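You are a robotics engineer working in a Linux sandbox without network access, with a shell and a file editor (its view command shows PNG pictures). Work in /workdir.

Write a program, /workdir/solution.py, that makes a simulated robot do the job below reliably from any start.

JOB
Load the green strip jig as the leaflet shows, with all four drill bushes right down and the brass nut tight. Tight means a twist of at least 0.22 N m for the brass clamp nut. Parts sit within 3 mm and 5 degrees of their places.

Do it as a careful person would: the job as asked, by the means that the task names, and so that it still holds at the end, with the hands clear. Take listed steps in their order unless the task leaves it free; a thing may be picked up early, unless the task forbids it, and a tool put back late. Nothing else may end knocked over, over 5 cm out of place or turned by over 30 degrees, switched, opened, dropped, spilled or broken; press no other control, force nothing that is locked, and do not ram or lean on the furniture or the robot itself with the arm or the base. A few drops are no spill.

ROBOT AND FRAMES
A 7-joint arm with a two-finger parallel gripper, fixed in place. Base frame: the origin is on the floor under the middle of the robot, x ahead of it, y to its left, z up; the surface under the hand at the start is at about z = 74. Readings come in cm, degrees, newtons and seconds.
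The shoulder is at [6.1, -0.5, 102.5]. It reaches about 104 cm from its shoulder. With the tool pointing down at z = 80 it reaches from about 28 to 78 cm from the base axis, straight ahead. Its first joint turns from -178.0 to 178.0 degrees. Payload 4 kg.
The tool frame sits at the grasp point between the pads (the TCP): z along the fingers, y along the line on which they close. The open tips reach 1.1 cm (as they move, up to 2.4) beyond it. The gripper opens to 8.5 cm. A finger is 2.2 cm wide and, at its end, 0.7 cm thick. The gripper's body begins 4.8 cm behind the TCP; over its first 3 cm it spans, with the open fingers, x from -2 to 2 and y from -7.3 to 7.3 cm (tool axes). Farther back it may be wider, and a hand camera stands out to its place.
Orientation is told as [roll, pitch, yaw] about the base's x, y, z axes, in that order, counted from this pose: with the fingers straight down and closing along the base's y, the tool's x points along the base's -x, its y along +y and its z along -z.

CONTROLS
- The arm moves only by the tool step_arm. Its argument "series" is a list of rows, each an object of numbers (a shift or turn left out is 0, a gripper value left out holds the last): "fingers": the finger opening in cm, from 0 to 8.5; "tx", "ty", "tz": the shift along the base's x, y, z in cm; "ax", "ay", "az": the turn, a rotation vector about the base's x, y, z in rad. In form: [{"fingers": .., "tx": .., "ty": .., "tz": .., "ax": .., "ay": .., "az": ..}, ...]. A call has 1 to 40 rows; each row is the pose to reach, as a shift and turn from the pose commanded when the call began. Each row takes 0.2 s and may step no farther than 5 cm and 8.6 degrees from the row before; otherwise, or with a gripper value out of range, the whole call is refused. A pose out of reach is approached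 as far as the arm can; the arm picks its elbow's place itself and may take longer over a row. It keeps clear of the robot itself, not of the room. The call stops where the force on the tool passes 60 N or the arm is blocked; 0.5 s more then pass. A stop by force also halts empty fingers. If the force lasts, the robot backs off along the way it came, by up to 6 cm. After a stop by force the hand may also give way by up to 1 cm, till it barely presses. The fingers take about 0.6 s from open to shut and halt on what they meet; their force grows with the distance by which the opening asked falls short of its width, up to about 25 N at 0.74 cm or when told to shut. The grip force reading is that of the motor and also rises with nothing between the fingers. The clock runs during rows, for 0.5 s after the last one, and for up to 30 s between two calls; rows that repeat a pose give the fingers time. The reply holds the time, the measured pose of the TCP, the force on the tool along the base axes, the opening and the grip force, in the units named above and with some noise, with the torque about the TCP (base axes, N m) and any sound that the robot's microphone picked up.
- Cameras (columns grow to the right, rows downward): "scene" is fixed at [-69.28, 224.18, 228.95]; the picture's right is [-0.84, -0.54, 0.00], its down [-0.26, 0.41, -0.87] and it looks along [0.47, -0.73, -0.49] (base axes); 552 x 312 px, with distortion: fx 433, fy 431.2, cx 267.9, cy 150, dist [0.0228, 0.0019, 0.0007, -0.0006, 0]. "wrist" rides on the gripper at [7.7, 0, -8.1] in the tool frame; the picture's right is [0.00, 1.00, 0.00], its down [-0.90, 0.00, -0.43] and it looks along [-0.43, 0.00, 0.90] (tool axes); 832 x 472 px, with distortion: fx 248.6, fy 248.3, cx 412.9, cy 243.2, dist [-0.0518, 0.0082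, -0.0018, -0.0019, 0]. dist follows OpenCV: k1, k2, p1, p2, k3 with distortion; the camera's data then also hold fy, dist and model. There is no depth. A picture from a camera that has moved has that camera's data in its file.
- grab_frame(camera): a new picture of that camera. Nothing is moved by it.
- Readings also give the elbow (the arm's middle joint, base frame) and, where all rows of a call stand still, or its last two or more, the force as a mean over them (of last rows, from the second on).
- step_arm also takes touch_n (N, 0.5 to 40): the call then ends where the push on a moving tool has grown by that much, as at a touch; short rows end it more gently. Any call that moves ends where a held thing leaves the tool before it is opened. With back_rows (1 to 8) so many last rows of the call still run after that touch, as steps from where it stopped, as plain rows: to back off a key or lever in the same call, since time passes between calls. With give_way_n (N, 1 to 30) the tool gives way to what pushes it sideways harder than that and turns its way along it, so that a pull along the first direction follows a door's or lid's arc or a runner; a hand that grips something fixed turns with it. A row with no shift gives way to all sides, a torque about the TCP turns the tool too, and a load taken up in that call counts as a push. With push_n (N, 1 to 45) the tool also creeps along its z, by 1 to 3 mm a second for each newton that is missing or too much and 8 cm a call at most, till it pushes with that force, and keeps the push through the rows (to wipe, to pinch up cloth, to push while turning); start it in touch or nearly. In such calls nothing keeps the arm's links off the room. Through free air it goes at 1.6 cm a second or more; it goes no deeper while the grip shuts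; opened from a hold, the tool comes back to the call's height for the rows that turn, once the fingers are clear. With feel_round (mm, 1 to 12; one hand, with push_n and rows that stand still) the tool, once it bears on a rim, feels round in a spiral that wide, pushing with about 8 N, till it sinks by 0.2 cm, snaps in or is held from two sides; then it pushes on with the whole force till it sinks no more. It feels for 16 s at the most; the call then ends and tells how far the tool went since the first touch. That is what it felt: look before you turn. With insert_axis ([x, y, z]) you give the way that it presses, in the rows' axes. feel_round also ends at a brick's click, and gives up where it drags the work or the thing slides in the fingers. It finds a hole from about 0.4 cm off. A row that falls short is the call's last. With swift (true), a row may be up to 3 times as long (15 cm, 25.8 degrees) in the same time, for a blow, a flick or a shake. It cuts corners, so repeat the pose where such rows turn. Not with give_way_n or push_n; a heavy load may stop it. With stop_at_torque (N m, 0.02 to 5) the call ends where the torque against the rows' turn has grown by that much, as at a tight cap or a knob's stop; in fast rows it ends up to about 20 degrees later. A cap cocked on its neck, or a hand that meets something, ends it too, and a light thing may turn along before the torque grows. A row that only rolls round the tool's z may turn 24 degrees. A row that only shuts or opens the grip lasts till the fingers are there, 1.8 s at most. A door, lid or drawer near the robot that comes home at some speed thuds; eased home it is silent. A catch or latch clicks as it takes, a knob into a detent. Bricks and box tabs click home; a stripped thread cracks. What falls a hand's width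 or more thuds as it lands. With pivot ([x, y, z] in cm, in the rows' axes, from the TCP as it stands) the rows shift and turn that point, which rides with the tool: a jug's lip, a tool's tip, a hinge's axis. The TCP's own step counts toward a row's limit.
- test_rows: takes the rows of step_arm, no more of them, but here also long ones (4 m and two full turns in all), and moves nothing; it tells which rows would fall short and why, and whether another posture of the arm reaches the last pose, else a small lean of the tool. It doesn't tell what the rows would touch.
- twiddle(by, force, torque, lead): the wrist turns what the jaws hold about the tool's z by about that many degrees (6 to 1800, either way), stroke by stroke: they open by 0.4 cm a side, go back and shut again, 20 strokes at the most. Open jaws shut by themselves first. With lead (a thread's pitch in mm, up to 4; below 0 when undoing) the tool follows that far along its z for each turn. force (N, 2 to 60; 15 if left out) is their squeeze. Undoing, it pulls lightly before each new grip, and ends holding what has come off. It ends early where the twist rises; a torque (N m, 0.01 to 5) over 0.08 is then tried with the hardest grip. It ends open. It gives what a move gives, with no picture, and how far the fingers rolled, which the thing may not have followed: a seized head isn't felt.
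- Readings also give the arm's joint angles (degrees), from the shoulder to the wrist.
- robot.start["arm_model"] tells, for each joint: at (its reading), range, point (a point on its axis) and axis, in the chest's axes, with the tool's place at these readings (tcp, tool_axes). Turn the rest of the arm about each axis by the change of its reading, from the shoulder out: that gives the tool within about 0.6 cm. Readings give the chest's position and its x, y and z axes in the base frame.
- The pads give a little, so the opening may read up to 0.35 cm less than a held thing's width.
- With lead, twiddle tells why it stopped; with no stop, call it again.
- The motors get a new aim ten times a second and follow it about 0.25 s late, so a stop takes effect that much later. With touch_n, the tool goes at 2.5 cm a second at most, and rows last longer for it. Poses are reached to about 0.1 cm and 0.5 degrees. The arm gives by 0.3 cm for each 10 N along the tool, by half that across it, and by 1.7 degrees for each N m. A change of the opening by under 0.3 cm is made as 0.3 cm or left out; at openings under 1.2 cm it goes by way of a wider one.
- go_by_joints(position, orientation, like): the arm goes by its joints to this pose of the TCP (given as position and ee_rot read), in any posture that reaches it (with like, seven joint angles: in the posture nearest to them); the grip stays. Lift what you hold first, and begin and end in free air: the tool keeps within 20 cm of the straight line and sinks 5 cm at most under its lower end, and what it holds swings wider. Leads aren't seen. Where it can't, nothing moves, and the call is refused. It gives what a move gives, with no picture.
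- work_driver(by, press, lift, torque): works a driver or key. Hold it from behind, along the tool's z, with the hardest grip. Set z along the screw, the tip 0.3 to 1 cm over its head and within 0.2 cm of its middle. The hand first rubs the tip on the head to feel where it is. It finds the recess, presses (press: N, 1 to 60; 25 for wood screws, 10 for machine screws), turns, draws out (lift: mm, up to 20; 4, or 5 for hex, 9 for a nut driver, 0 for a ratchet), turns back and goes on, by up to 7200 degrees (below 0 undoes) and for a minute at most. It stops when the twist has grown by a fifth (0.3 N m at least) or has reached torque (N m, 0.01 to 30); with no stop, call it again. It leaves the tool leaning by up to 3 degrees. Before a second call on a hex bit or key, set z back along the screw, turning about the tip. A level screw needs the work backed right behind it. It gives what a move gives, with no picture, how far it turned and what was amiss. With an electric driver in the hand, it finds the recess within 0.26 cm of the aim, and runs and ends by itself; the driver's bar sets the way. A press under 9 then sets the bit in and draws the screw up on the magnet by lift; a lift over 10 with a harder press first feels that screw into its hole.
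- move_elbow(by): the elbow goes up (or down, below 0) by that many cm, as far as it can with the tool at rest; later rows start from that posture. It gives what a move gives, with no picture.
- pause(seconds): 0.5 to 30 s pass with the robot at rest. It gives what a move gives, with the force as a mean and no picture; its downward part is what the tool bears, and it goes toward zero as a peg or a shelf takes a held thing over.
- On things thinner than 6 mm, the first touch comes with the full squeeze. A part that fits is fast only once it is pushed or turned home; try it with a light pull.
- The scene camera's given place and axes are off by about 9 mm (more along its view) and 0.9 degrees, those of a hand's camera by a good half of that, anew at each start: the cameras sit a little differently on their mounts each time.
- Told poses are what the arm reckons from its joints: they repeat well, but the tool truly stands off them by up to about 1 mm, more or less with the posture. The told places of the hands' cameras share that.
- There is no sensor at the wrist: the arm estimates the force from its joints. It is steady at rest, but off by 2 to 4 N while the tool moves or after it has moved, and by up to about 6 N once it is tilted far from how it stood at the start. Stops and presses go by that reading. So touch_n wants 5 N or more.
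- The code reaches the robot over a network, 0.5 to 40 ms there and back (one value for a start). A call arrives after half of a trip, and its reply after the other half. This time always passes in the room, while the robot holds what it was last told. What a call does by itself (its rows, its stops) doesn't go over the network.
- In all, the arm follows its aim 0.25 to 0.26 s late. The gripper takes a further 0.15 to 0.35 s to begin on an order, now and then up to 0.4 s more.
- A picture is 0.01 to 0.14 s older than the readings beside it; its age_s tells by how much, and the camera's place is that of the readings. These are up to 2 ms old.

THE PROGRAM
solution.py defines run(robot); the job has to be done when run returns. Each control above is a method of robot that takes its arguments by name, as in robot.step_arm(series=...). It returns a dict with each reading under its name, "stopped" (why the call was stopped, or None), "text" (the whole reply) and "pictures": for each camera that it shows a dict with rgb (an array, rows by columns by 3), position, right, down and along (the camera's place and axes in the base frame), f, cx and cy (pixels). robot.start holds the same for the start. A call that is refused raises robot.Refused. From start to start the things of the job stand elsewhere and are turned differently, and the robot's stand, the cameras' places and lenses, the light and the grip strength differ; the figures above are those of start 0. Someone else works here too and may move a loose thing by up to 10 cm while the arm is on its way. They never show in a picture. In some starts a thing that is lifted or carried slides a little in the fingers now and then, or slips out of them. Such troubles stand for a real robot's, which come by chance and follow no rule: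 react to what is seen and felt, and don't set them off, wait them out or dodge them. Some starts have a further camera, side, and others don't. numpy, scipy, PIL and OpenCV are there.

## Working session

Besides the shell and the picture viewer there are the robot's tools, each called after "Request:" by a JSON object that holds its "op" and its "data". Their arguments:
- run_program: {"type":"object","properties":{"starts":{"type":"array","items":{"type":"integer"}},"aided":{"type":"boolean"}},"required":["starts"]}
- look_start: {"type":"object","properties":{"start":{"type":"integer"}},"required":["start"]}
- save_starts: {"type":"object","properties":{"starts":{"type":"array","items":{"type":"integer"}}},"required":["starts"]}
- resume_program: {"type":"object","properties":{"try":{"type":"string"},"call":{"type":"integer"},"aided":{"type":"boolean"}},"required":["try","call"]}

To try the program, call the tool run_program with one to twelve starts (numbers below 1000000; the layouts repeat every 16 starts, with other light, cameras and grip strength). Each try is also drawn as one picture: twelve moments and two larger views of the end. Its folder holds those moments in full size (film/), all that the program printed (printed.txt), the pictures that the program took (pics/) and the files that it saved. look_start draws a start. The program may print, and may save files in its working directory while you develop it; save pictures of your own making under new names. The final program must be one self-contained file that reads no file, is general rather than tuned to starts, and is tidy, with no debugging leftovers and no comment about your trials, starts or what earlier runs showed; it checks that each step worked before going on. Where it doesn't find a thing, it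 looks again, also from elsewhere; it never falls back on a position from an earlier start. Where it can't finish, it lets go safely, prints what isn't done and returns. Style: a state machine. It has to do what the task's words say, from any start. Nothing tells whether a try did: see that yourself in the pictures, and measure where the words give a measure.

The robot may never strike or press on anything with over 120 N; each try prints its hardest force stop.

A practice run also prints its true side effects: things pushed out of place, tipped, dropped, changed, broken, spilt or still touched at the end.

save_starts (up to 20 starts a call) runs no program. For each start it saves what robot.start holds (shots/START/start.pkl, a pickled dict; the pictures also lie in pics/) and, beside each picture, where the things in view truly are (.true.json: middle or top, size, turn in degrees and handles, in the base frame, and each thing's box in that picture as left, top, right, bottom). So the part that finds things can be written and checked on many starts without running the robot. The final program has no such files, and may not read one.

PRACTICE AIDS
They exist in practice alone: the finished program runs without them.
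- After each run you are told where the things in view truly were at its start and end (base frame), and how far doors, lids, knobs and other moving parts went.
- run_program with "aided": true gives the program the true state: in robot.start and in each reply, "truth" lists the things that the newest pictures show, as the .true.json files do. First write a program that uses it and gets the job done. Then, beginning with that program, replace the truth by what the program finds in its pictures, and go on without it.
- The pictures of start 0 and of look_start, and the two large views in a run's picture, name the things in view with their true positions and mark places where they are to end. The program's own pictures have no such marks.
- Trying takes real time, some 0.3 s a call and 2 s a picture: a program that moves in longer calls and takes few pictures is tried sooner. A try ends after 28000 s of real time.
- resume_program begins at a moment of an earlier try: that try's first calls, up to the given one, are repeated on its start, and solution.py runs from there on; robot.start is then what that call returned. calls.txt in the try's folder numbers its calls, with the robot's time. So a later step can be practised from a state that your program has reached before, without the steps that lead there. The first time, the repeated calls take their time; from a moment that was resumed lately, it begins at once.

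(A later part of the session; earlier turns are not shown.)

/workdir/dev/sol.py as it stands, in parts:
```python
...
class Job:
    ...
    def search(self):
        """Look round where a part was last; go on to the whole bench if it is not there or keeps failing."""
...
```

```bash
cd /workdir/dev; cat debug.py inject.py cfg.py ed.py ev.sh brief.sh; cat data.py; ls ../runs
```

```text
# ======== debug hook
import pickle, traceback, time, sys, resource
_L = open("log.txt", "w"); _S = []; _job = [None]; _n = [0]
def _f(x):
    if isinstance(x, Thing): return f"<{x.shape.name} {np.round(x.middle, 2).tolist()} y{bearing(x.pose[:3, 0]):.1f} t{x.tilt:.1f} s{x.score:.2f}>"
    if isinstance(x, np.ndarray) and x.shape == (6,): return str(np.round(x[:3], 2).tolist()) + str(np.round(np.degrees(x[3:]), 1).tolist())
    if isinstance(x, np.ndarray): return str(np.round(x, 2).tolist())
    if isinstance(x, (list, tuple)): return "[" + " ".join(_f(y) for y in x) + "]"
    if isinstance(x, float): return f"{x:.2f}"
    if isinstance(x, Enum): return x.name
    return str(x).replace("\n", "; ")
def log(*a):
    print(f"c{_n[0]} p{len(_S)}", *map(_f, a), file=_L, flush=True)
class _Proxy:
    def __init__(s, robot): s._r = robot; s.start = robot.start; s.Refused = robot.Refused; s.truth = None; s.C = open("moves.txt", "w"); s.last = None
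    def __getattr__(s, name):
        def call(**kw):
            _n[0] += 1
            r = getattr(s._r, name)(**kw)
            if name == "grab_frame":
                s.truth = r.get("truth"); s.pic = {k: v for k, v in r["pictures"]["wrist"].items() if k != "rgb"}
            else:
                print(_n[0], name, len(kw.get("series", [])), {k: v for k, v in kw.items() if k != "series"}, r["text"].replace("\n", "; "), file=s.C, flush=True)
                for line in r["text"].split("\n"):
                    if "sound" in line or "heard" in line: log("SOUND", line)
                if name == "twiddle": log("TWIDDLE", kw["by"], r["stopped"], r["fingers rolled"])
                if "feel_round" in kw: log("FEEL", (r["stopped"] or "")[:60])
                if _job[0].state_now == "tighten" and s.last and s.last["grip_force"] > 5 > r["grip_force"]: log("TWIST", s.last["ft_torque"][2] - r["ft_torque"][2], s.last["grip_force"])
                s.last = r
            return r
        return call
def _wrap(owner, name, after):
    old = getattr(owner, name)
    def new(*a, **k):
        r = old(*a, **k); after(r, *a, **k); return r
    setattr(owner, name, new)
def _shot(shot, self):
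    j = _job[0]; sc = j.scene
    pack = lambda T: [(t.shape.name, t.pose.copy(), t.score) for t in T]
    _S.append(dict(call=_n[0], pic=self.robot.pic, tool=shot.tool, opening=shot.opening, mount=shot.mount, truth=self.robot.truth,
                   scene=sc and (sc.bench, pack([sc.jig, sc.leaflet]), pack(sc.seated.values()), pack(sc.loose)),
                   held=pack([j.grip.held]) if j.grip else None, holding=j.holding))
_wrap(Arm, "shoot", _shot)
_wrap(Scene, "update", lambda r, s, *a: log("UPDATE", s.bench, s.jig, s.loose, [m.name for m in s.missing()]))
_wrap(Scene, "_find_on_top", lambda r, s, *a: log("ONTOP", [m.name for m in s.missing()]))
_wrap(Scene, "confirm", lambda r, s, shot, near: log("AIM", r, _job[0].part, edge_score(_job[0].part, [shot], s.others(_job[0].part)), _job[0].part.middle - near))
_wrap(Job, "feel_top", lambda r, s, seat, foot: log("TOP", r, foot))
_wrap(Job, "divert", lambda r, s: log("DIVERT", s.grip.misses, Thing(s.grip.held.shape, s.grip.target)))
_fh = find_held
def find_held(held, shot):
    r = _fh(held, shot); log("HELD1", r.score, change(held.pose, r.pose)); return r
def _state(name):
    old = getattr(Job, name)
    def new(j):
        j.state_now = name; log("STATE", name.upper(), len(j.scene.seated) if j.scene else 0, j.round)
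        try:
            r = old(j)
        except Exception as e:
            log("STOPPED", repr(e)[:150]); raise
        g = j.grip
        if name == "choose" and r is State.AIM: log("GRIP", j.part, j.arm.polar(g.tool), g.opening, g.cost, g.seat is not None, pitch_of(g.tool_at(g.target)))
        if name == "take": log("HELD0", j.arm.opening, j.arm.reply["grip_force"])
        if name == "lower": log("LOWER", r, change(g.tool_at(g.target), j.arm.pose), j.arm.reply["wrist_force"])
        return r
    setattr(Job, name, new)
for _s in State:
    if _s is not State.DONE: _state(_s.name.lower())
Job.state_now = None
_fit = fit
def fit(thing, shots, *a, **k):
    r = _fit(thing, shots, *a, **k)
    if _job[0].state_now == "inspect" or (_job[0].state_now == "take" and r.score > 0.2 and np.linalg.norm(r.middle - _job[0].part.middle) < 0.4 and np.linalg.norm(thing.middle - _job[0].part.middle) < 0.2): log("FIT", r, r.middle - thing.middle)
    return r
def run(robot):
    t0 = time.time(); c0 = time.process_time()
    _job[0] = Job(_Proxy(robot))
    try:
        _job[0].run()
    except Exception:
        log(traceback.format_exc()); print(traceback.format_exc()[-600:])
    finally:
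        pickle.dump(_S, open("shots.pkl", "wb"))
        v = _job[0].visits
        print(f"{time.time() - t0:.0f}s cpu{time.process_time() - c0:.0f} {resource.getrusage(0).ru_maxrss // 1024}MB {_n[0]}c {len(_S)}p", " ".join(f"{k[0].name}{k[1]}x{n}" for k, n in v.items() if k[0].name in ("RECOVER", "SEARCH", "RAKE", "SWEEP") or n > 1 and k[0].name in ("LOWER", "PRESS", "SURVEY", "ORIENT", "TIGHTEN")))


# ======== practice of the recovery: let go of a part on purpose
def _drop(job, pose, held_height=None):
    arm = job.arm
    job.go(job.grip.tool_at(pose)); arm.fingers(job.grip.width + 1.5); arm.robot.pause(seconds=2.0)
    log("INJECT", Thing(job.grip.held.shape, pose))
    job.holding = False; job.focus = origin(arm.pose)
    raise Stopped("let go for practice")
_done = set(); _bring = Job.bring
def _bring2(job):
    sc = job.scene; k = len(sc.seated); rng = np.random.default_rng(SEED + k + int(abs(sc.jig.middle[1]) * 3))
    if k not in _done and k in WHICH:
        _done.add(k); shape = job.grip.held.shape
        block = sc.loose_of(BLOCK)
        if shape.round:
            mode = rng.choice(["jig", "jig", "block", "bench"] if block else ["jig"])
            if mode == "jig": P = carry(sc.jig.pose, (rng.uniform(-11, 11), rng.uniform(-3.5, 3.5), 0)); z = 8.5 if abs(carry(inverse(sc.jig.pose), P)[0]) < 4 else 6.6
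            if mode == "block": P = carry(block[0].pose, (rng.uniform(-7, 7), rng.uniform(-1.5, 1.5), 0)); z = 4.2
            if mode == "bench": P = origin(job.part.pose); z = 4.5
            pose = shift(*P[:2], sc.bench + z) @ turn("z", bearing((job.grip.target)[:3, 0]))
        else:
            mode = rng.choice(["edge", "edge", "over"])
            front = np.sign(carry(inverse(sc.jig.pose), job.arm.shoulder)[1])
            if mode == "edge": pose = sc.jig.pose @ shift(rng.uniform(-6, 6), front * (4 + shape.length * 0.35), 5.0) @ turn("z", 90 + rng.uniform(-25, 25))
            else: pose = sc.jig.pose @ shift(rng.uniform(-3, 3), rng.uniform(-3, 3), 8.3) @ turn("z", rng.uniform(-40, 40))
            pose = min((pose, pose @ turn("z", 180)), key=lambda p: abs(job.arm.swing(job.grip.tool_at(p))))
        log("MODE", mode)
        if job.arm.reaches(job.grip.tool_at(pose)): _drop(job, pose)
    return _bring(job)
Job.bring = _bring2
SEED=1; WHICH={2,3,4,5,6,7}

def sub(f,a,b):
    f='/workdir/dev/src/'+f; s=open(f).read(); assert s.count(a)==1,(f,a,s.count(a)); open(f,'w').write(s.replace(a,b))
def between(f,a,b,new):
    f='/workdir/dev/src/'+f; s=open(f).read(); i=s.index(a); j=s.index(b,i) if b else len(s); open(f,'w').write(s[:i]+new+s[j:])
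#!/bin/bash
# ev.sh run seatindex : events for one seat
python3 - $@ <<'P'
import sys,re
k=None; names={'0':'strip','1':'plate','2':'large','3':'large','4':'small','5':'small','6':'collar','7':'nut'}
for l in open(f'/workdir/runs/{sys.argv[1]}/log.txt'):
    m=re.match(r'c\d+ p\d+ STATE (\w+) (\d)',l)
    if m: k=m[2]
    if k not in sys.argv[2].split(',') or (m and m[1] not in('SWEEP','SURVEY')): continue
    if 'UPDATE' in l: l=l.split(' UPDATE')[0]+' UPD '+' '.join(x for x in re.findall(r'<[^>]*>',l) if names.get(k,'nut') in x)+'\n'
    l=re.sub(r'; the commanded.*','',l)
    if l.split(' ',2)[2:]==['UPD \n'] or 'HELD0' in l: continue
    print(l[:190].rstrip())
P
#!/bin/bash
cd /workdir/runs
for r in $(ls -d $1* | sort -V); do python3 - $r <<'P'
import sys,re
o=[]; tw=[]; lo=1
for l in open(sys.argv[1]+'/log.txt'):
    m=re.match(r'c\d+ p(\d+) (\S+) (.*)',l)
    if not m: o.append(l.strip()[:100]); continue
    p,k,t=m.groups()
    if k=='LOWER':
        z=eval(re.search(r'\[.*?\]',t).group())[2]; o.append(f'L{z}'+('' if t.startswith('REL') else '!'))
    elif k=='TOP': e,f=map(float,t.split()); o.append(f'T{e}')
    elif k=='TWIDDLE': o.append('tw'+('!' if 'twist' in t else ''))
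    elif k=='TWIST': tw.append(t.split()[0]); g=t.split()[1]
    elif k=='STOPPED': o.append(f"[p{p} {re.sub(r'Stopped..(stopped in row .*?: )?','',t)[:28]}]")
    elif k in('FEEL','DIVERT','ONTOP','SOUND'): o.append(k)
    elif k=='MODE': o.append('\n  '+t)
    elif k=='STATE' and t.split()[0] in('SWEEP','RAKE'): o.append(t.split()[0])
    elif k=='FIT': lo=min(lo,float(re.search(r' s([0-9.]+)>',t)[1]))
s=re.sub(r'L-?0\.0\d? T-?0\.0\d? ','. ',' '.join(o))
print(sys.argv[1],s,f'twist{len(tw)}:{tw[-1]}/{g}' if tw else '',f'minfit{lo}')
P
done
import sys,pickle,glob,os,time
sys.path.insert(0,'/workdir/dev')
os.system('cd /workdir/dev; cat src/*.py > sol.py')
from sol import *
import sol
SETS=sorted([os.path.basename(p) for p in glob.glob('/workdir/runs/009_*')+glob.glob('/workdir/runs/010_*')],key=lambda s:int(s.split('start')[1])%16)
def tool_of(r):
    T=shift(*r['position']); T[:3,:3]=Rotation.from_euler('xyz',r['ee_rot'],degrees=True).as_matrix()@np.diag([-1.,1,-1]); return T
def raw(run): return [pickle.load(open(f,'rb')) for f in sorted(glob.glob(f'/workdir/runs/{run}/snap*pkl'))]
def shots_of(D,mount=None):
    S=[]
    for d in D:
        S.append(Shot(d['pic'],tool_of(d['reading']),d['reading']['grip_width'],mount)); mount=S[0].mount
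    return S
def truth_of(D):
    T={}
    for d in D:
        for t in d['truth'] or []: T[(t['name'],round(t['centre'][0]),round(t['centre'][1]))]=t
    return list(T.values())
def cal(run):
    return pickle.load(open('/workdir/dev/cal.pkl','rb'))[run]
def loadset(run):
    D=raw(run); m,b=cal(run); return shots_of(D,m),b,truth_of(D)
def save(im,name='v.png'): cv2.imwrite('/workdir/dev/'+name,im[...,::-1] if im.ndim==3 else im)
def draw(shot,things,scale=1,others=None,img=None):
    im=cv2.resize(shot.rgb if img is None else img,None,fx=scale,fy=scale,interpolation=cv2.INTER_CUBIC)
    for t in things:
        _,px,_=visible_edges(t,shot,things if others is None else others)
        for p in px: cv2.circle(im,tuple(((p+0.5)*scale*16-8).round().astype(int)),10 if scale>2 else 6,(255,0,255),-1,cv2.LINE_AA,4)
    return im
def crop(shot,things,P,half,out=300,others=None,gamma=1):
    c=shot.pixels(np.array(P,float)); hp=half*shot.lens[0,0]/((np.array(P)-shot.eye)@shot.camera[:3,2]); s=out/2/hp
    M=np.array([[s,0,out/2-s*c[0]],[0,s,out/2-s*c[1]]]); im=cv2.warpAffine(shot.rgb,M,(out,out),flags=cv2.INTER_CUBIC)
    if gamma!=1: im=(255*(im/255.)**gamma).astype(np.uint8)
    for t in things:
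        _,px,_=visible_edges(t,shot,things if others is None else others)
        for p in px: cv2.circle(im,tuple(((M[:,:2]@p+M[:,2])*16).round().astype(int)),14,(255,0,255),-1,cv2.LINE_AA,4)
    return im
def sheet(ims,cols,name='v.png'):
    ims=list(ims)
    while len(ims)%cols: ims.append(ims[0]*0)
    save(np.vstack([np.hstack(ims[i:i+cols]) for i in range(0,len(ims),cols)]),name)
def label(im,t): im=np.ascontiguousarray(im); cv2.putText(im,t,(3,13),0,0.45,(0,0,0),3); cv2.putText(im,t,(3,13),0,0.45,(255,255,0),1); return im
NAME={'steel wear strip':STRIP,'blue bush plate':PLATE,'large drill bush':LARGE,'small drill bush':SMALL,'clamp collar':COLLAR,'brass clamp nut':NUT,'drill bush block':BLOCK}
def true_things(run,S,b,T,refit=True):
    th=[]
    for x in T:
        if x['name'] in NAME and x['tilt']<5:
            sh=NAME[x['name']]; th.append(Thing(sh,shift(*x['centre'][:2],x['foot_top_z'][0]-74+b)@turn('z',x['yaw'])))
    th.append(Thing(JIG,pickle.load(open('/workdir/dev/jigs.pkl','rb'))[run]))
    if refit: th=[fit(t,S,[o for o in th if o is not t]) for t in th]
    return th
class FakeRobot:
    def __init__(s): s.start=pickle.load(open('/workdir/shots/0/start.pkl','rb'))
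SH={s.name:s for s in (STRIP,PLATE,LARGE,SMALL,COLLAR,NUT,BLOCK)}
def scene_of(run):
    b,j,l,L=pickle.load(open('/workdir/dev/scenes.pkl','rb'))[run]; sc=Scene(b,Thing(JIG,j),Thing(LEAFLET,l)); sc.loose=[Thing(SH[n],p,0.5) for n,p in L]; return sc
SH.update({s.name:s for s in (JIG,LEAFLET)})
def unpack(L): return [Thing(SH[n],p,s) for n,p,s in L]
class Rec:
    def __init__(s,run):
        s.run=run; s.D=pickle.load(open(f'/workdir/runs/{run}/shots.pkl','rb')); s.mount=s.D[-1]['mount']; s.files=sorted(glob.glob(f'/workdir/runs/{run}/pics/*_wrist.png'),key=lambda f:int(os.path.basename(f).split('_')[0]))[-len(s.D):]
    def shot(s,p):
        "p: 1-based as in log"
        d=s.D[p-1]; pic=dict(d['pic']); pic['rgb']=cv2.imread(s.files[p-1])[...,::-1]
        return Shot(pic,d['tool'],d['opening'],s.mount)
    def scene(s,p):
        b,f,se,lo=s.D[p-1]['scene']; sc=Scene(b,*unpack(f)); sc.seated=dict(zip(SEATS,unpack(se))); sc.loose=unpack(lo); return sc
    def held(s,p):
        h=unpack(s.D[p-1]['held'])[0]; return Thing(h.shape,s.D[p-1]['tool']@h.pose)
    def truth(s,p): return s.D[p-1]['truth']
002_start0
004_start0
005_start0
006_start0
007_start0
008_start0
009_start11
009_start13
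009_start4
009_start5
009_start7
009_start8
010_start16
010_start17
010_start18
010_start19
010_start22
010_start25
010_start26
010_start28
010_start30
010_start31
011_start0
012_start1
012_start2
012_start3
012_start4
012_start5
012_start6
013_start10
013_start11
013_start12
013_start13
013_start14
013_start15
013_start16
013_start22
013_start34
013_start7
013_start8
013_start9
014_start15
015_start15
016_start13
016_start34
016_start5
016_start7
017_start13
018_start0
018_start14
018_start4
018_start9
```

```bash
cd /workdir; R=$(ls -d runs/018_start0*); ls $R; grep -n -E "^ *(31[5-9]|32[0-9]|33[0-2])\b" $R/moves.txt | head -40
```

```text
calls.txt
film
film.png
log.txt
moves.txt
pics
printed.txt
shots.pkl
solution.py
238:315 step_arm 12 {'touch_n': 8} time: 662.3; position: [65.92, 13.44, 83.3]; ee_rot: [0.1, -0.2, -90.3]; wrist_force: [-0.2, -0.3, 0.1]; ft_torque: [0.11, -0.1, 0.15]; grip_width: 2.01; grip_force: 25.1; joint angles: [34.2, 59.2, 50.5, 65.5, 136.5, -73.3, -77.5]; elbow: [36.51, 19.79, 123.62]; joints allow a turn about the tool's z of: [110.0, -270.0]; chest position: [-0.0, 0.0, 102.47]; chest axes: [[1.0, 0.0, 0.0], [0.0, 1.0, 0.0], [0.0, 0.0, 1.0]]
239:316 step_arm 4 {} time: 663.6; position: [65.9, 13.35, 83.38]; ee_rot: [0.4, -0.6, -89.8]; wrist_force: [0.7, -0.1, -0.4]; ft_torque: [0.1, -0.08, 0.01]; grip_width: 2.01; grip_force: 24.4; joint angles: [34.6, 59.0, 50.7, 65.9, 136.8, -72.9, -77.0]; elbow: [36.31, 20.0, 123.71]; joints allow a turn about the tool's z of: [110.0, -270.0]; chest position: [-0.0, 0.0, 102.47]; chest axes: [[1.0, 0.0, 0.0], [0.0, 1.0, 0.0], [0.0, 0.0, 1.0]]
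240:317 step_arm 21 {'touch_n': 6.0} time: 667.9; position: [65.91, 13.34, 81.34]; ee_rot: [0.3, -0.7, -89.8]; wrist_force: [-0.6, 0.6, 0.5]; ft_torque: [-0.04, -0.01, 0.13]; grip_width: 2.01; grip_force: 24.8; joint angles: [34.5, 60.5, 50.1, 66.8, 135.8, -70.9, -76.4]; elbow: [36.81, 20.3, 122.8]; joints allow a turn about the tool's z of: [110.0, -270.0]; chest position: [-0.0, 0.0, 102.47]; chest axes: [[1.0, 0.0, 0.0], [0.0, 1.0, 0.0], [0.0, 0.0, 1.0]]; stopped in row 19: the force on the tool changed by as much as was asked; the commanded pose now lies on the row's line, as far along as the tool got
241:318 step_arm 3 {} time: 669.4; position: [65.91, 13.34, 81.34]; ee_rot: [0.3, -0.7, -89.8]; wrist_force: [-0.3, 1.0, -0.1]; mean force: [-0.48, 1.01, -0.01]; ft_torque: [-0.05, -0.02, 0.13]; grip_width: 3.0; grip_force: 0.1; joint angles: [34.5, 60.5, 50.1, 66.8, 135.8, -70.9, -76.4]; elbow: [36.81, 20.3, 122.8]; joints allow a turn about the tool's z of: [110.0, -270.0]; chest position: [-0.0, 0.0, 102.47]; chest axes: [[1.0, 0.0, 0.0], [0.0, 1.0, 0.0], [0.0, 0.0, 1.0]]
242:319 step_arm 8 {} time: 671.6; position: [65.93, 13.31, 84.37]; ee_rot: [0.4, -0.6, -89.8]; wrist_force: [-0.9, 0.3, 0.6]; ft_torque: [0.01, -0.14, -0.1]; grip_width: 3.0; grip_force: 0.0; joint angles: [34.6, 58.4, 51.2, 65.2, 137.1, -74.1, -77.3]; elbow: [36.2, 19.81, 124.09]; joints allow a turn about the tool's z of: [110.0, -270.0]; chest position: [-0.0, 0.0, 102.47]; chest axes: [[1.0, 0.0, 0.0], [0.0, 1.0, 0.0], [0.0, 0.0, 1.0]]
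243:320 step_arm 24 {} time: 676.4; position: [65.86, 13.37, 85.38]; ee_rot: [0.3, -0.2, 159.7]; wrist_force: [1.0, 0.9, -0.9]; ft_torque: [-0.08, 0.11, 0.1]; grip_width: 3.0; grip_force: 0.1; joint angles: [40.6, 82.2, 105.6, 64.2, 90.7, -107.5, -175.5]; elbow: [38.59, 26.1, 107.61]; out of reach, approached as far as the arm can: row 18 (row 18: joint 7 at its end (1 is at the shoulder); short by 0.1 cm and 7.0 degrees); joints allow a turn about the tool's z of: [0.0, -350.0]; chest position: [-0.0, 0.0, 102.47]; chest axes: [[1.0, 0.0, 0.0], [0.0, 1.0, 0.0], [0.0, 0.0, 1.0]]
244:321 step_arm 5 {} time: 677.1; position: [65.86, 13.37, 85.4]; ee_rot: [0.2, -0.3, 159.7]; wrist_force: [0.9, 1.0, -0.8]; ft_torque: [-0.11, 0.11, 0.09]; grip_width: 3.0; grip_force: 0.0; joint angles: [40.5, 82.2, 105.5, 64.2, 90.7, -107.5, -175.4]; elbow: [38.59, 26.1, 107.61]; out of reach, approached as far as the arm can: row 1 (row 1: joint 7 at its end (1 is at the shoulder); short by 0.0 cm and 7.0 degrees); joints allow a turn about the tool's z of: [0.0, -350.0]; chest position: [-0.0, 0.0, 102.47]; chest axes: [[1.0, 0.0, 0.0], [0.0, 1.0, 0.0], [0.0, 0.0, 1.0]]
245:322 step_arm 7 {} time: 678.4; position: [65.7, 13.57, 86.87]; ee_rot: [0.2, -0.3, 160.2]; wrist_force: [-0.7, 0.2, -0.4]; ft_torque: [-0.08, -0.25, -0.17]; grip_width: 3.0; grip_force: 0.1; joint angles: [41.1, 78.0, 100.2, 63.5, 96.7, -104.6, -175.5]; elbow: [38.01, 26.19, 110.6]; out of reach, approached as far as the arm can: row 4 (row 4: joint 7 at its end (1 is at the shoulder); short by 0.8 cm and 1.0 degrees); joints allow a turn about the tool's z of: [0.0, -350.0]; chest position: [-0.0, 0.0, 102.47]; chest axes: [[1.0, 0.0, 0.0], [0.0, 1.0, 0.0], [0.0, 0.0, 1.0]]
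246:323 step_arm 14 {} time: 679.4; position: [65.7, 13.52, 86.82]; ee_rot: [0.2, -0.3, 160.2]; wrist_force: [-0.9, 0.5, -0.7]; ft_torque: [-0.07, -0.17, -0.06]; grip_width: 3.0; grip_force: 0.0; joint angles: [40.5, 80.7, 105.4, 63.4, 92.0, -108.2, -175.4]; elbow: [38.5, 25.99, 108.71]; out of reach, approached as far as the arm can: row 2 (row 2: joint 7 at its end (1 is at the shoulder); short by 0.0 cm and 6.0 degrees); joints allow a turn about the tool's z of: [0.0, -350.0]; chest position: [-0.0, 0.0, 102.47]; chest axes: [[1.0, 0.0, 0.0], [0.0, 1.0, 0.0], [0.0, 0.0, 1.0]]
247:324 step_arm 7 {} time: 681.0; position: [65.59, 13.52, 89.02]; ee_rot: [0.2, 0.0, 160.6]; wrist_force: [0.6, 0.4, 0.2]; ft_torque: [0.17, 0.13, 0.07]; grip_width: 3.0; grip_force: 0.1; joint angles: [39.6, 81.5, 111.8, 62.5, 87.8, -113.2, -175.3]; elbow: [39.0, 25.5, 108.1]; out of reach, approached as far as the arm can: row 5 (row 5: joint 7 at its end (1 is at the shoulder); short by 0.5 cm and 1.0 degrees); joints allow a turn about the tool's z of: [0.0, -350.0]; chest position: [-0.0, 0.0, 102.47]; chest axes: [[1.0, 0.0, 0.0], [0.0, 1.0, 0.0], [0.0, 0.0, 1.0]]
248:325 step_arm 14 {} time: 682.0; position: [65.52, 13.55, 89.06]; ee_rot: [0.2, 0.0, 160.6]; wrist_force: [0.0, 1.5, 0.7]; ft_torque: [-0.03, 0.01, 0.05]; grip_width: 3.0; grip_force: 0.0; joint angles: [40.4, 79.0, 106.9, 62.5, 92.5, -109.9, -175.1]; elbow: [38.4, 25.82, 109.9]; out of reach, approached as far as the arm can: row 2 (row 2: joint 7 at its end (1 is at the shoulder); short by 0.1 cm and 6.0 degrees); joints allow a turn about the tool's z of: [0.0, -350.0]; chest position: [-0.0, 0.0, 102.47]; chest axes: [[1.0, 0.0, 0.0], [0.0, 1.0, 0.0], [0.0, 0.0, 1.0]]
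249:326 step_arm 7 {} time: 683.1; position: [65.48, 13.62, 89.84]; ee_rot: [0.2, 0.0, 160.7]; wrist_force: [0.0, 0.9, -0.5]; ft_torque: [-0.08, -0.12, -0.05]; grip_width: 3.0; grip_force: 0.0; joint angles: [40.6, 77.1, 104.6, 62.0, 95.1, -108.8, -175.4]; elbow: [38.11, 25.79, 111.29]; out of reach, approached as far as the arm can: row 3 (row 3: joint 7 at its end (1 is at the shoulder); short by 0.7 cm and 0.0 degrees); joints allow a turn about the tool's z of: [0.0, -350.0]; chest position: [-0.0, 0.0, 102.47]; chest axes: [[1.0, 0.0, 0.0], [0.0, 1.0, 0.0], [0.0, 0.0, 1.0]]
250:327 step_arm 14 {} time: 684.1; position: [65.47, 13.61, 89.83]; ee_rot: [0.2, 0.0, 160.6]; wrist_force: [-0.2, 0.8, -0.5]; ft_torque: [-0.08, -0.16, -0.03]; grip_width: 3.0; grip_force: 0.0; joint angles: [40.6, 77.1, 104.7, 62.0, 95.1, -108.8, -175.4]; elbow: [38.11, 25.79, 111.29]; out of reach, approached as far as the arm can: row 2 (row 2: joint 7 at its end (1 is at the shoulder); short by 0.1 cm and 6.0 degrees); joints allow a turn about the tool's z of: [0.0, -350.0]; chest position: [-0.0, 0.0, 102.47]; chest axes: [[1.0, 0.0, 0.0], [0.0, 1.0, 0.0], [0.0, 0.0, 1.0]]
251:328 step_arm 7 {} time: 685.2; position: [65.32, 13.76, 90.58]; ee_rot: [0.2, 0.0, 161.1]; wrist_force: [-0.5, 0.7, -1.2]; ft_torque: [0.0, -0.24, -0.11]; grip_width: 3.0; grip_force: 0.1; joint angles: [40.6, 77.1, 106.2, 61.6, 94.4, -110.2, -175.2]; elbow: [38.1, 25.68, 111.31]; out of reach, approached as far as the arm can: row 3 (row 3: joint 7 at its end (1 is at the shoulder); short by 0.7 cm and 0.0 degrees); joints allow a turn about the tool's z of: [0.0, -350.0]; chest position: [-0.0, 0.0, 102.47]; chest axes: [[1.0, 0.0, 0.0], [0.0, 1.0, 0.0], [0.0, 0.0, 1.0]]
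252:329 step_arm 14 {} time: 686.5; position: [65.18, 13.58, 92.56]; ee_rot: [0.1, 0.3, 161.1]; wrist_force: [-0.8, 0.6, -0.9]; ft_torque: [0.0, 0.0, -0.03]; grip_width: 3.0; grip_force: 0.1; joint angles: [38.8, 79.7, 116.2, 60.5, 86.3, -117.5, -175.6]; elbow: [39.3, 24.79, 109.39]; out of reach, approached as far as the arm can: row 3 (row 3: joint 6, 7 at its end (1 is at the shoulder); short by 2.0 cm and 0.0 degrees); joints allow a turn about the tool's z of: [0.0, -350.0]; chest position: [-0.0, 0.0, 102.47]; chest axes: [[1.0, 0.0, 0.0], [0.0, 1.0, 0.0], [0.0, 0.0, 1.0]]
253:330 go_by_joints 0 {'position': [54.733401499093276, 11.182825149673649, 112.0], 'like': [12.923888283115414, 20, 0, 80, 0, 80, 0], 'orientation': [0, 0, -167.07611171688458]} time: 701.0; position: [54.74, 11.15, 111.97]; ee_rot: [0.0, -0.3, -167.2]; wrist_force: [0.5, 0.5, -0.1]; ft_torque: [0.03, -0.05, -0.09]; grip_width: 3.0; grip_force: 0.1; joint angles: [22.3, 26.7, 17.8, 58.7, -7.9, 95.8, 5.8]; elbow: [23.91, 6.7, 140.0]; chest position: [-0.0, 0.0, 102.47]; chest axes: [[1.0, 0.0, 0.0], [0.0, 1.0, 0.0], [0.0, 0.0, 1.0]]
254:331 step_arm 18 {} time: 705.1; position: [65.95, 13.39, 84.97]; ee_rot: [-0.1, 0.3, -90.3]; wrist_force: [-0.8, 0.9, -0.9]; ft_torque: [-0.09, -0.21, 0.07]; grip_width: 3.0; grip_force: 0.0; joint angles: [12.8, 51.1, 1.0, 63.2, -1.2, 65.7, 78.1]; elbow: [38.1, 6.7, 128.9]; joints allow a turn about the tool's z of: [280.0, -120.0]; chest position: [-0.0, 0.0, 102.47]; chest axes: [[1.0, 0.0, 0.0], [0.0, 1.0, 0.0], [0.0, 0.0, 1.0]]
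255:332 step_arm 3 {} time: 706.9; position: [65.94, 13.4, 84.96]; ee_rot: [0.0, 0.3, -90.0]; wrist_force: [0.0, 0.8, -0.9]; mean force: [-0.23, 0.69, -0.96]; ft_torque: [0.01, -0.09, 0.13]; grip_width: 1.19; grip_force: 0.0; joint angles: [12.7, 51.1, 0.9, 63.3, -1.1, 65.6, 78.3]; elbow: [38.1, 6.7, 128.9]; joints allow a turn about the tool's z of: [280.0, -120.0]; chest position: [-0.0, 0.0, 102.47]; chest axes: [[1.0, 0.0, 0.0], [0.0, 1.0, 0.0], [0.0, 0.0, 1.0]]
```

```bash
cd /workdir; cat > dev/joints.py <<'P'
import sys,re,glob
import numpy as np
def rows(run):
    for l in open(f'/workdir/runs/{run}/moves.txt'):
        m=re.search(r'position: (\[.*?\]); ee_rot: (\[.*?\]).*joint angles: (\[.*?\]); elbow: (\[.*?\])',l)
        if m: yield int(l.split()[0]),l.split()[1],l.split()[2],*[eval(x) for x in m.groups()],('OUT' if 'out of reach' in l else '')
if __name__=='__main__':
    if len(sys.argv)>2:
        for r in rows(sys.argv[1]):
            if int(sys.argv[2])<=r[0]<=int(sys.argv[3]): print(*r)
    else:
        import os
        for p in sorted(glob.glob(f'/workdir/runs/{sys.argv[1]}*')):
            run=os.path.basename(p)
            if not os.path.exists(p+'/moves.txt'): continue
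            R=list(rows(run)); J=np.array([r[5] for r in R]); E=np.array([r[6] for r in R])
            print(run,'j3',J[:,2].min(),J[:,2].max(),'j5',J[:,4].min(),J[:,4].max(),'j6',J[:,5].min(),J[:,5].max(),'j7',J[:,6].min(),J[:,6].max(),'elb',E[:,2].min(),'out',sum(bool(r[7]) for r in R))
P
python3 dev/joints.py 01; python3 dev/joints.py 018_start0 270 316
```

```text
011_start0 j3 -26.4 111.7 j5 -90.2 17.0 j6 35.4 110.7 j7 -175.7 142.9 elb 106.69 out 14
012_start1 j3 -35.8 41.7 j5 -36.3 18.1 j6 42.4 95.5 j7 -164.6 143.8 elb 114.7 out 0
012_start2 j3 -23.8 41.6 j5 -35.3 27.1 j6 26.4 95.3 j7 -162.7 115.0 elb 113.5 out 0
012_start3 j3 -31.9 36.2 j5 -34.9 18.0 j6 22.6 95.5 j7 -159.0 144.3 elb 111.21 out 0
012_start4 j3 -21.9 77.7 j5 -40.4 41.7 j6 23.2 104.8 j7 -167.0 139.8 elb 115.1 out 0
012_start5 j3 -47.1 61.8 j5 -47.4 43.7 j6 15.2 98.1 j7 -160.4 100.1 elb 104.1 out 0
012_start6 j3 -63.7 39.6 j5 -34.7 19.9 j6 24.3 95.1 j7 -166.3 139.6 elb 114.01 out 0
013_start10 j3 -23.1 47.0 j5 -39.2 30.8 j6 32.9 95.0 j7 -167.9 100.1 elb 114.21 out 0
013_start11 j3 -69.9 59.0 j5 -44.0 44.4 j6 16.2 95.6 j7 -160.2 142.2 elb 106.0 out 0
013_start12 j3 -24.5 43.0 j5 -36.0 21.6 j6 22.9 95.6 j7 -165.0 140.7 elb 113.32 out 0
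013_start13 j3 -22.9 21.9 j5 -21.6 23.3 j6 42.1 98.5 j7 -96.5 113.5 elb 120.19 out 0
013_start14 j3 -21.8 39.8 j5 -35.7 19.5 j6 26.0 95.4 j7 -165.5 141.7 elb 112.11 out 0
013_start15 j3 -23.8 47.0 j5 -39.1 22.0 j6 20.5 95.2 j7 -167.9 142.4 elb 121.61 out 0
013_start16 j3 -73.2 50.7 j5 -35.8 24.8 j6 35.6 95.6 j7 -164.4 140.7 elb 115.01 out 0
013_start22 j3 -45.2 39.7 j5 -34.7 19.4 j6 41.5 95.2 j7 -165.5 146.7 elb 116.1 out 0
013_start34 j3 -39.9 49.6 j5 -72.9 34.5 j6 15.5 99.4 j7 -118.9 141.1 elb 105.39 out 0
013_start7 j3 -47.2 59.2 j5 -35.0 15.0 j6 14.6 100.5 j7 -161.4 101.6 elb 104.49 out 0
013_start8 j3 -50.4 61.9 j5 -55.2 43.8 j6 12.2 95.2 j7 -171.5 141.5 elb 101.71 out 0
013_start9 j3 -22.3 49.1 j5 -39.7 20.9 j6 26.7 95.1 j7 -167.4 141.6 elb 115.01 out 0
016_start13 j3 -26.9 36.9 j5 -33.5 26.8 j6 28.0 97.8 j7 -162.1 113.5 elb 112.28 out 0
016_start34 j3 -25.2 42.0 j5 -36.9 28.8 j6 13.2 95.1 j7 -162.5 141.1 elb 112.8 out 0
016_start5 j3 -51.1 35.4 j5 -36.7 31.0 j6 18.8 98.2 j7 -160.3 118.7 elb 105.4 out 0
016_start7 j3 -47.5 59.5 j5 -34.7 16.4 j6 13.5 105.3 j7 -161.8 101.3 elb 104.41 out 0
018_start0 j3 -90.2 116.2 j5 -36.2 138.3 j6 -117.5 95.8 j7 -175.6 150.5 elb 96.0 out 10
018_start14 j3 -64.7 78.3 j5 -64.8 48.6 j6 9.6 96.1 j7 -165.7 141.7 elb 106.21 out 0
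018_start4 j3 -17.3 77.7 j5 -35.6 41.8 j6 13.2 104.8 j7 -85.8 139.8 elb 118.3 out 0
018_start9 j3 -61.3 47.5 j5 -39.8 38.8 j6 13.1 95.1 j7 -168.8 141.6 elb 104.3 out 0
270 step_arm 3 [62.39, 9.34, 87.46] [88.6, 87.3, -152.6] [74.5, 95.1, 72.1, 80.3, 10.6, 56.3, -109.7] [18.11, 40.11, 98.09] 
271 step_arm 17 [50.11, -0.06, 85.88] [0.1, 18.8, 179.9] [-24.0, 27.0, -31.6, 121.9, 44.8, 21.1, -42.8] [22.91, -8.22, 140.09] 
273 step_arm 6 [58.95, 1.7, 88.02] [-0.1, -0.2, -178.1] [-17.6, 43.6, -34.7, 81.9, 26.1, 62.7, -19.8] [33.21, -9.28, 133.21] 
275 step_arm 7 [56.6, 15.47, 87.97] [0.1, -0.6, -162.9] [-3.6, 44.7, -37.5, 81.5, 28.4, 64.1, -21.5] [35.2, -2.49, 132.68] 
277 step_arm 6 [47.81, 14.24, 85.9] [-0.2, 19.2, -161.1] [-7.6, 27.6, -34.7, 122.1, 48.2, 21.6, -45.7] [24.89, -3.19, 139.89] 
279 step_arm 3 [47.83, 14.22, 85.89] [-0.2, 19.1, -161.1] [-7.7, 27.7, -34.7, 122.0, 48.2, 21.7, -45.7] [25.01, -3.2, 139.89] 
280 step_arm 8 [56.2, 8.07, 80.98] [0.2, -8.0, -176.5] [-10.6, 52.7, -36.5, 81.1, 30.0, 64.5, -28.0] [38.59, -6.78, 128.29] 
282 step_arm 4 [56.21, 7.89, 80.6] [-0.2, -8.1, -174.1] [-11.1, 53.3, -36.9, 81.1, 30.5, 64.4, -25.8] [38.78, -7.08, 127.9] 
283 step_arm 16 [56.22, 7.89, 76.85] [-0.2, -8.1, -174.1] [-10.7, 56.7, -36.0, 82.2, 32.8, 60.5, -27.3] [40.19, -7.09, 125.9] 
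284 step_arm 4 [56.22, 7.9, 76.87] [0.2, -7.9, -174.2] [-10.3, 56.5, -35.7, 82.5, 33.1, 60.3, -27.7] [40.21, -6.91, 126.02] 
285 step_arm 3 [56.25, 7.88, 76.84] [0.2, -7.8, -173.9] [-10.3, 56.5, -35.7, 82.5, 33.2, 60.2, -27.5] [40.21, -6.91, 126.02] 
287 step_arm 8 [56.25, 7.95, 81.32] [0.2, -7.8, -173.9] [-10.8, 52.6, -37.1, 81.0, 30.6, 65.0, -25.9] [38.5, -6.9, 128.39] 
288 step_arm 16 [49.78, 31.02, 81.24] [-7.7, 64.9, 130.5] [86.9, 69.8, 38.9, 85.3, 31.1, 56.6, -131.8] [8.89, 39.52, 116.72] 
290 step_arm 12 [49.81, 31.02, 77.41] [-7.7, 64.9, 130.6] [86.4, 74.2, 38.1, 83.6, 30.0, 55.2, -133.9] [9.21, 40.5, 113.58] 
291 step_arm 4 [49.81, 31.04, 77.43] [-7.7, 64.8, 130.5] [86.4, 74.2, 38.1, 83.6, 30.0, 55.2, -133.9] [9.21, 40.5, 113.58] 
292 step_arm 11 [49.84, 31.07, 76.59] [-7.8, 65.1, 130.4] [86.3, 75.4, 38.0, 82.9, 29.7, 55.2, -134.4] [9.29, 40.71, 112.72] 
293 step_arm 3 [49.84, 31.07, 76.59] [-7.8, 65.1, 130.4] [86.3, 75.4, 38.0, 82.9, 29.7, 55.2, -134.4] [9.29, 40.71, 112.72] 
294 step_arm 8 [49.79, 31.06, 79.6] [-7.8, 65.1, 130.4] [86.8, 72.0, 38.9, 84.5, 30.3, 56.0, -132.6] [8.92, 40.0, 115.08] 
295 step_arm 3 [49.79, 31.05, 79.58] [-7.8, 65.1, 130.4] [86.8, 72.0, 38.8, 84.5, 30.3, 56.0, -132.6] [8.92, 40.0, 115.08] 
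296 step_arm 15 [43.72, 16.47, 85.92] [-0.1, 18.7, -156.6] [71.9, 33.8, 68.2, 129.3, 110.4, -37.1, -111.1] [14.31, 22.4, 137.1] 
298 step_arm 6 [50.87, 21.72, 87.95] [-0.2, -0.7, -154.0] [61.8, 50.1, 67.0, 90.7, 132.4, -72.7, -140.7] [22.18, 28.3, 129.0] 
300 step_arm 7 [43.21, 33.23, 87.99] [0.3, -0.3, -138.3] [77.7, 48.9, 65.2, 91.1, 134.0, -70.9, -142.1] [13.7, 31.19, 129.7] 
302 step_arm 6 [35.68, 28.46, 85.91] [0.1, 18.7, -136.1] [91.0, 32.5, 65.9, 129.3, 111.8, -35.2, -112.2] [6.5, 23.08, 137.7] 
304 step_arm 3 [35.7, 28.47, 85.91] [0.1, 18.6, -136.1] [90.9, 32.5, 65.9, 129.2, 111.8, -35.3, -112.2] [6.5, 23.09, 137.6] 
305 step_arm 8 [51.06, 30.09, 82.23] [-0.2, 0.1, -135.0] [64.5, 56.7, 60.4, 85.1, 128.5, -68.6, -130.9] [22.02, 31.59, 125.09] 
307 step_arm 4 [51.12, 30.14, 81.76] [-0.2, 0.2, -135.0] [64.4, 57.1, 60.1, 85.2, 128.1, -68.2, -130.7] [22.21, 31.79, 124.9] 
308 step_arm 16 [51.2, 30.08, 78.11] [-0.2, 0.2, -135.0] [63.5, 60.1, 58.0, 86.5, 125.3, -64.6, -129.0] [23.1, 32.49, 123.0] 
309 step_arm 4 [51.14, 30.2, 78.08] [0.3, 0.1, -135.0] [64.1, 60.2, 58.2, 86.5, 125.5, -64.5, -129.5] [22.81, 32.72, 122.89] 
310 step_arm 3 [51.13, 30.18, 78.06] [0.2, -0.4, -135.0] [63.9, 60.5, 58.2, 85.9, 125.9, -65.2, -129.9] [23.0, 32.71, 122.7] 
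312 step_arm 8 [51.12, 30.16, 82.6] [0.2, -0.4, -135.0] [64.7, 56.8, 60.8, 84.3, 129.2, -69.5, -131.8] [21.89, 31.71, 125.1] 
313 step_arm 13 [65.9, 13.36, 87.15] [0.1, -0.2, -90.3] [34.0, 56.6, 51.5, 63.0, 138.3, -77.5, -78.8] [35.81, 19.2, 125.23] 
315 step_arm 12 [65.92, 13.44, 83.3] [0.1, -0.2, -90.3] [34.2, 59.2, 50.5, 65.5, 136.5, -73.3, -77.5] [36.51, 19.79, 123.62] 
316 step_arm 4 [65.9, 13.35, 83.38] [0.4, -0.6, -89.8] [34.6, 59.0, 50.7, 65.9, 136.8, -72.9, -77.0] [36.31, 20.0, 123.71] 
```

```bash
cd /workdir/dev; sed -n 293,298p ../runs/018_start0/calls.txt | cut -c1-200; ./ev.sh 018_start14 6 | head -70
```

```text
293 625.8 s step_arm
294 628.0 s step_arm
295 629.7 s step_arm
296 633.3 s step_arm
297 633.3 s grab_frame
298 635.1 s step_arm
c230 p52 GRIP <collar [78.96, 6.13, 74.64] y0.2 t0.0 s0.64> [73.08, 4.79, 76.75, 10.46, 8.0] 4.60 1.25 True 8.00
c233 p53 AIM True <collar [79.0, 6.14, 74.64] y0.2 t0.0 s0.64> 0.73 [0.04, 0.01, 0.0]
c238 p54 FIT <collar [79.0, 6.15, 74.64] y-164.8 t0.0 s0.48> [-0.0, 0.01, 0.0]
c239 p54 MODE jig
c242 p54 INJECT <collar [67.71, 10.7, 81.24] y-90.2 t0.0 s0.00>
c252 p58 ONTOP [collar]
c252 p58 STATE SWEEP 6 0
c261 p62 ONTOP [collar]
c266 p64 ONTOP [collar]
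c275 p68 UPD <collar [81.22, 17.07, 75.32] y117.9 t90.0 s0.62>
c275 p68 GRIP <collar [81.22, 17.07, 75.32] y117.9 t90.0 s0.62> [76.85, 12.73, 77.03, 15.19, 16.0] 3.20 29.45 False 16.00
c278 p69 AIM True <collar [81.24, 17.06, 75.32] y117.5 t90.0 s0.62> 0.66 [0.02, -0.0, 0.0]
c283 p70 STOPPED Stopped('it lies elsewhere')
c294 p74 UPD <collar [81.15, 16.99, 75.32] y118.1 t90.0 s0.62>
c294 p74 GRIP <collar [81.15, 16.99, 75.32] y118.1 t90.0 s0.62> [76.77, 12.68, 77.03, 15.4, 16.0] 3.20 29.45 False 16.00
c297 p75 AIM True <collar [81.17, 17.0, 75.32] y118.0 t90.0 s0.62> 0.66 [0.01, 0.02, 0.0]
c302 p76 STOPPED Stopped('it lies elsewhere')
c313 p80 UPD <collar [83.33, 18.15, 75.32] y118.3 t90.0 s0.61>
c313 p80 GRIP <collar [83.33, 18.15, 75.32] y118.3 t90.0 s0.61> [78.86, 13.09, 77.02, 15.24, 32.0] 2.60 33.50 False 32.00
c316 p81 AIM True <collar [83.35, 18.14, 75.32] y117.4 t90.0 s0.61> 0.63 [0.01, -0.0, 0.0]
c321 p82 STOPPED Stopped('it lies elsewhere')
c334 p86 UPD <collar [83.04, 17.98, 75.32] y118.3 t90.0 s0.62>
c334 p86 GRIP <collar [83.04, 17.98, 75.32] y118.3 t90.0 s0.62> [78.69, 13.05, 77.05, 15.2, 24.0] 2.60 32.06 False 24.00
c337 p87 AIM True <collar [83.05, 17.98, 75.32] y117.9 t90.0 s0.62> 0.60 [0.0, -0.0, 0.0]
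c342 p88 STOPPED Stopped('it lies elsewhere')
c353 p92 UPD <collar [83.7, 18.29, 75.32] y118.5 t90.0 s0.60>
c353 p92 STATE SURVEY 6 0
c380 p104 UPD <collar [83.72, 18.27, 75.33] y117.8 t90.0 s0.59>
c380 p104 GRIP <collar [83.72, 18.27, 75.33] y117.8 t90.0 s0.59> [79.41, 13.15, 77.61, 14.65, 24.0] 2.60 34.30 False 24.00
c383 p105 AIM True <collar [83.74, 18.28, 75.33] y118.0 t90.0 s0.59> 0.57 [0.02, 0.01, 0.0]
c388 p106 STOPPED Stopped('it lies elsewhere')
c399 p110 UPD <collar [83.89, 18.36, 75.33] y118.7 t90.0 s0.59>
c399 p110 STATE SWEEP 6 1
c408 p114 UPD <collar [83.85, 18.37, 75.33] y119.1 t90.0 s0.58>
c417 p118 UPD <collar [83.89, 18.35, 75.33] y118.2 t90.0 s0.53>
c426 p122 UPD <collar [83.89, 18.35, 75.33] y118.2 t90.0 s0.53>
c431 p124 UPD <collar [83.89, 18.35, 75.33] y118.2 t90.0 s0.53>
c436 p126 UPD <collar [83.89, 18.35, 75.33] y118.2 t90.0 s0.53>
c445 p130 UPD <collar [83.89, 18.35, 75.33] y118.2 t90.0 s0.53>
c454 p134 UPD <collar [83.89, 18.35, 75.33] y118.2 t90.0 s0.53>
c459 p136 UPD <collar [83.89, 18.35, 75.33] y118.2 t90.0 s0.53>
c464 p138 UPD <collar [83.89, 18.35, 75.33] y118.2 t90.0 s0.53>
c473 p142 UPD <collar [83.89, 18.35, 75.33] y118.2 t90.0 s0.53>
c482 p146 UPD <collar [83.89, 18.35, 75.33] y118.2 t90.0 s0.53>
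c487 p148 UPD <collar [83.89, 18.35, 75.33] y118.2 t90.0 s0.53>
c492 p150 UPD <collar [83.89, 18.35, 75.33] y118.2 t90.0 s0.53>
c497 p152 UPD <collar [83.89, 18.35, 75.33] y118.2 t90.0 s0.53>
c498 p152 GRIP <collar [83.89, 18.35, 75.33] y118.2 t90.0 s0.53> [79.21, 13.1, 76.95, 15.1, 40.0] 2.10 35.00 False 40.00
c501 p153 AIM True <collar [83.88, 18.39, 75.33] y117.7 t90.0 s0.53> 0.59 [-0.01, 0.04, 0.0]
c506 p154 STOPPED Stopped('it lies elsewhere')
c517 p158 UPD <collar [84.02, 18.46, 75.33] y118.7 t90.0 s0.57>
c517 p158 GRIP <collar [84.02, 18.46, 75.33] y118.7 t90.0 s0.57> [79.12, 13.1, 77.03, 15.56, 32.0] 2.10 37.02 False 32.00
c520 p159 AIM True <collar [84.03, 18.47, 75.33] y117.4 t90.0 s0.57> 0.59 [0.01, 0.01, 0.0]
c525 p160 FIT <collar [84.02, 18.49, 75.33] y100.4 t90.0 s0.56> [-0.02, 0.02, 0.0]
c528 p161 HELD1 0.06 [-0.02, -0.0, 0.04][0.0, 0.0, 0.0]
c531 p161 LOWER RELEASE [0.08, -0.03, -0.01][-0.0, 0.0, 0.0] [2.20 -0.90 1.10]
c542 p165 UPD <collar [51.25, 30.95, 75.33] y-99.7 t90.0 s0.59>
c542 p165 GRIP <collar [51.25, 30.95, 75.33] y-99.7 t90.0 s0.59> [54.83, 34.37, 76.76, 45.91, 0.0] 4.60 16.28 False 0.00
c545 p166 AIM True <collar [51.22, 30.96, 75.33] y-98.9 t90.0 s0.59> 0.66 [-0.03, 0.01, 0.0]
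c550 p167 FIT <collar [51.27, 31.02, 75.33] y-94.4 t90.0 s0.44> [0.05, 0.06, 0.0]
c553 p168 HELD1 0.61 [-0.0, -0.0, 0.0][-0.0, 0.0, 0.0]
c556 p168 LOWER RELEASE [0.02, 0.01, -0.0][-0.0, 0.3, 0.0] [1.60 -0.60 2.90]
c567 p172 UPD <collar [51.15, 30.94, 75.33] y-65.6 t90.0 s0.61>
c567 p172 GRIP <collar [51.15, 30.94, 75.33] y-65.6 t90.0 s0.61> [54.45, 32.62, 76.6, 81.77, 56.0] 4.60 13.36 False -34.00
c570 p173 AIM True <collar [51.14, 30.98, 75.33] y-65.8 t90.0 s0.61> 0.58 [-0.01, 0.05, 0.0]
c575 p174 FIT <collar [51.12, 30.98, 75.33] y-64.3 t90.0 s0.47> [-0.03, -0.0, 0.0]
c578 p175 HELD1 0.68 [-0.01, 0.0, -0.02][-0.0, 0.0, -0.0]
c581 p175 LOWER RELEASE [0.01, -0.04, -0.24][-0.3, -0.1, -0.2] [3.20 2.40 4.80]
c592 p179 UPD <collar [51.13, 31.02, 74.65] y0.1 t0.0 s0.71>
c592 p179 GRIP <collar [51.13, 31.02, 74.65] y0.1 t0.0 s0.71> [54.76, 34.5, 76.63, 40.58, 0.0] 4.60 0.25 True 0.00
```

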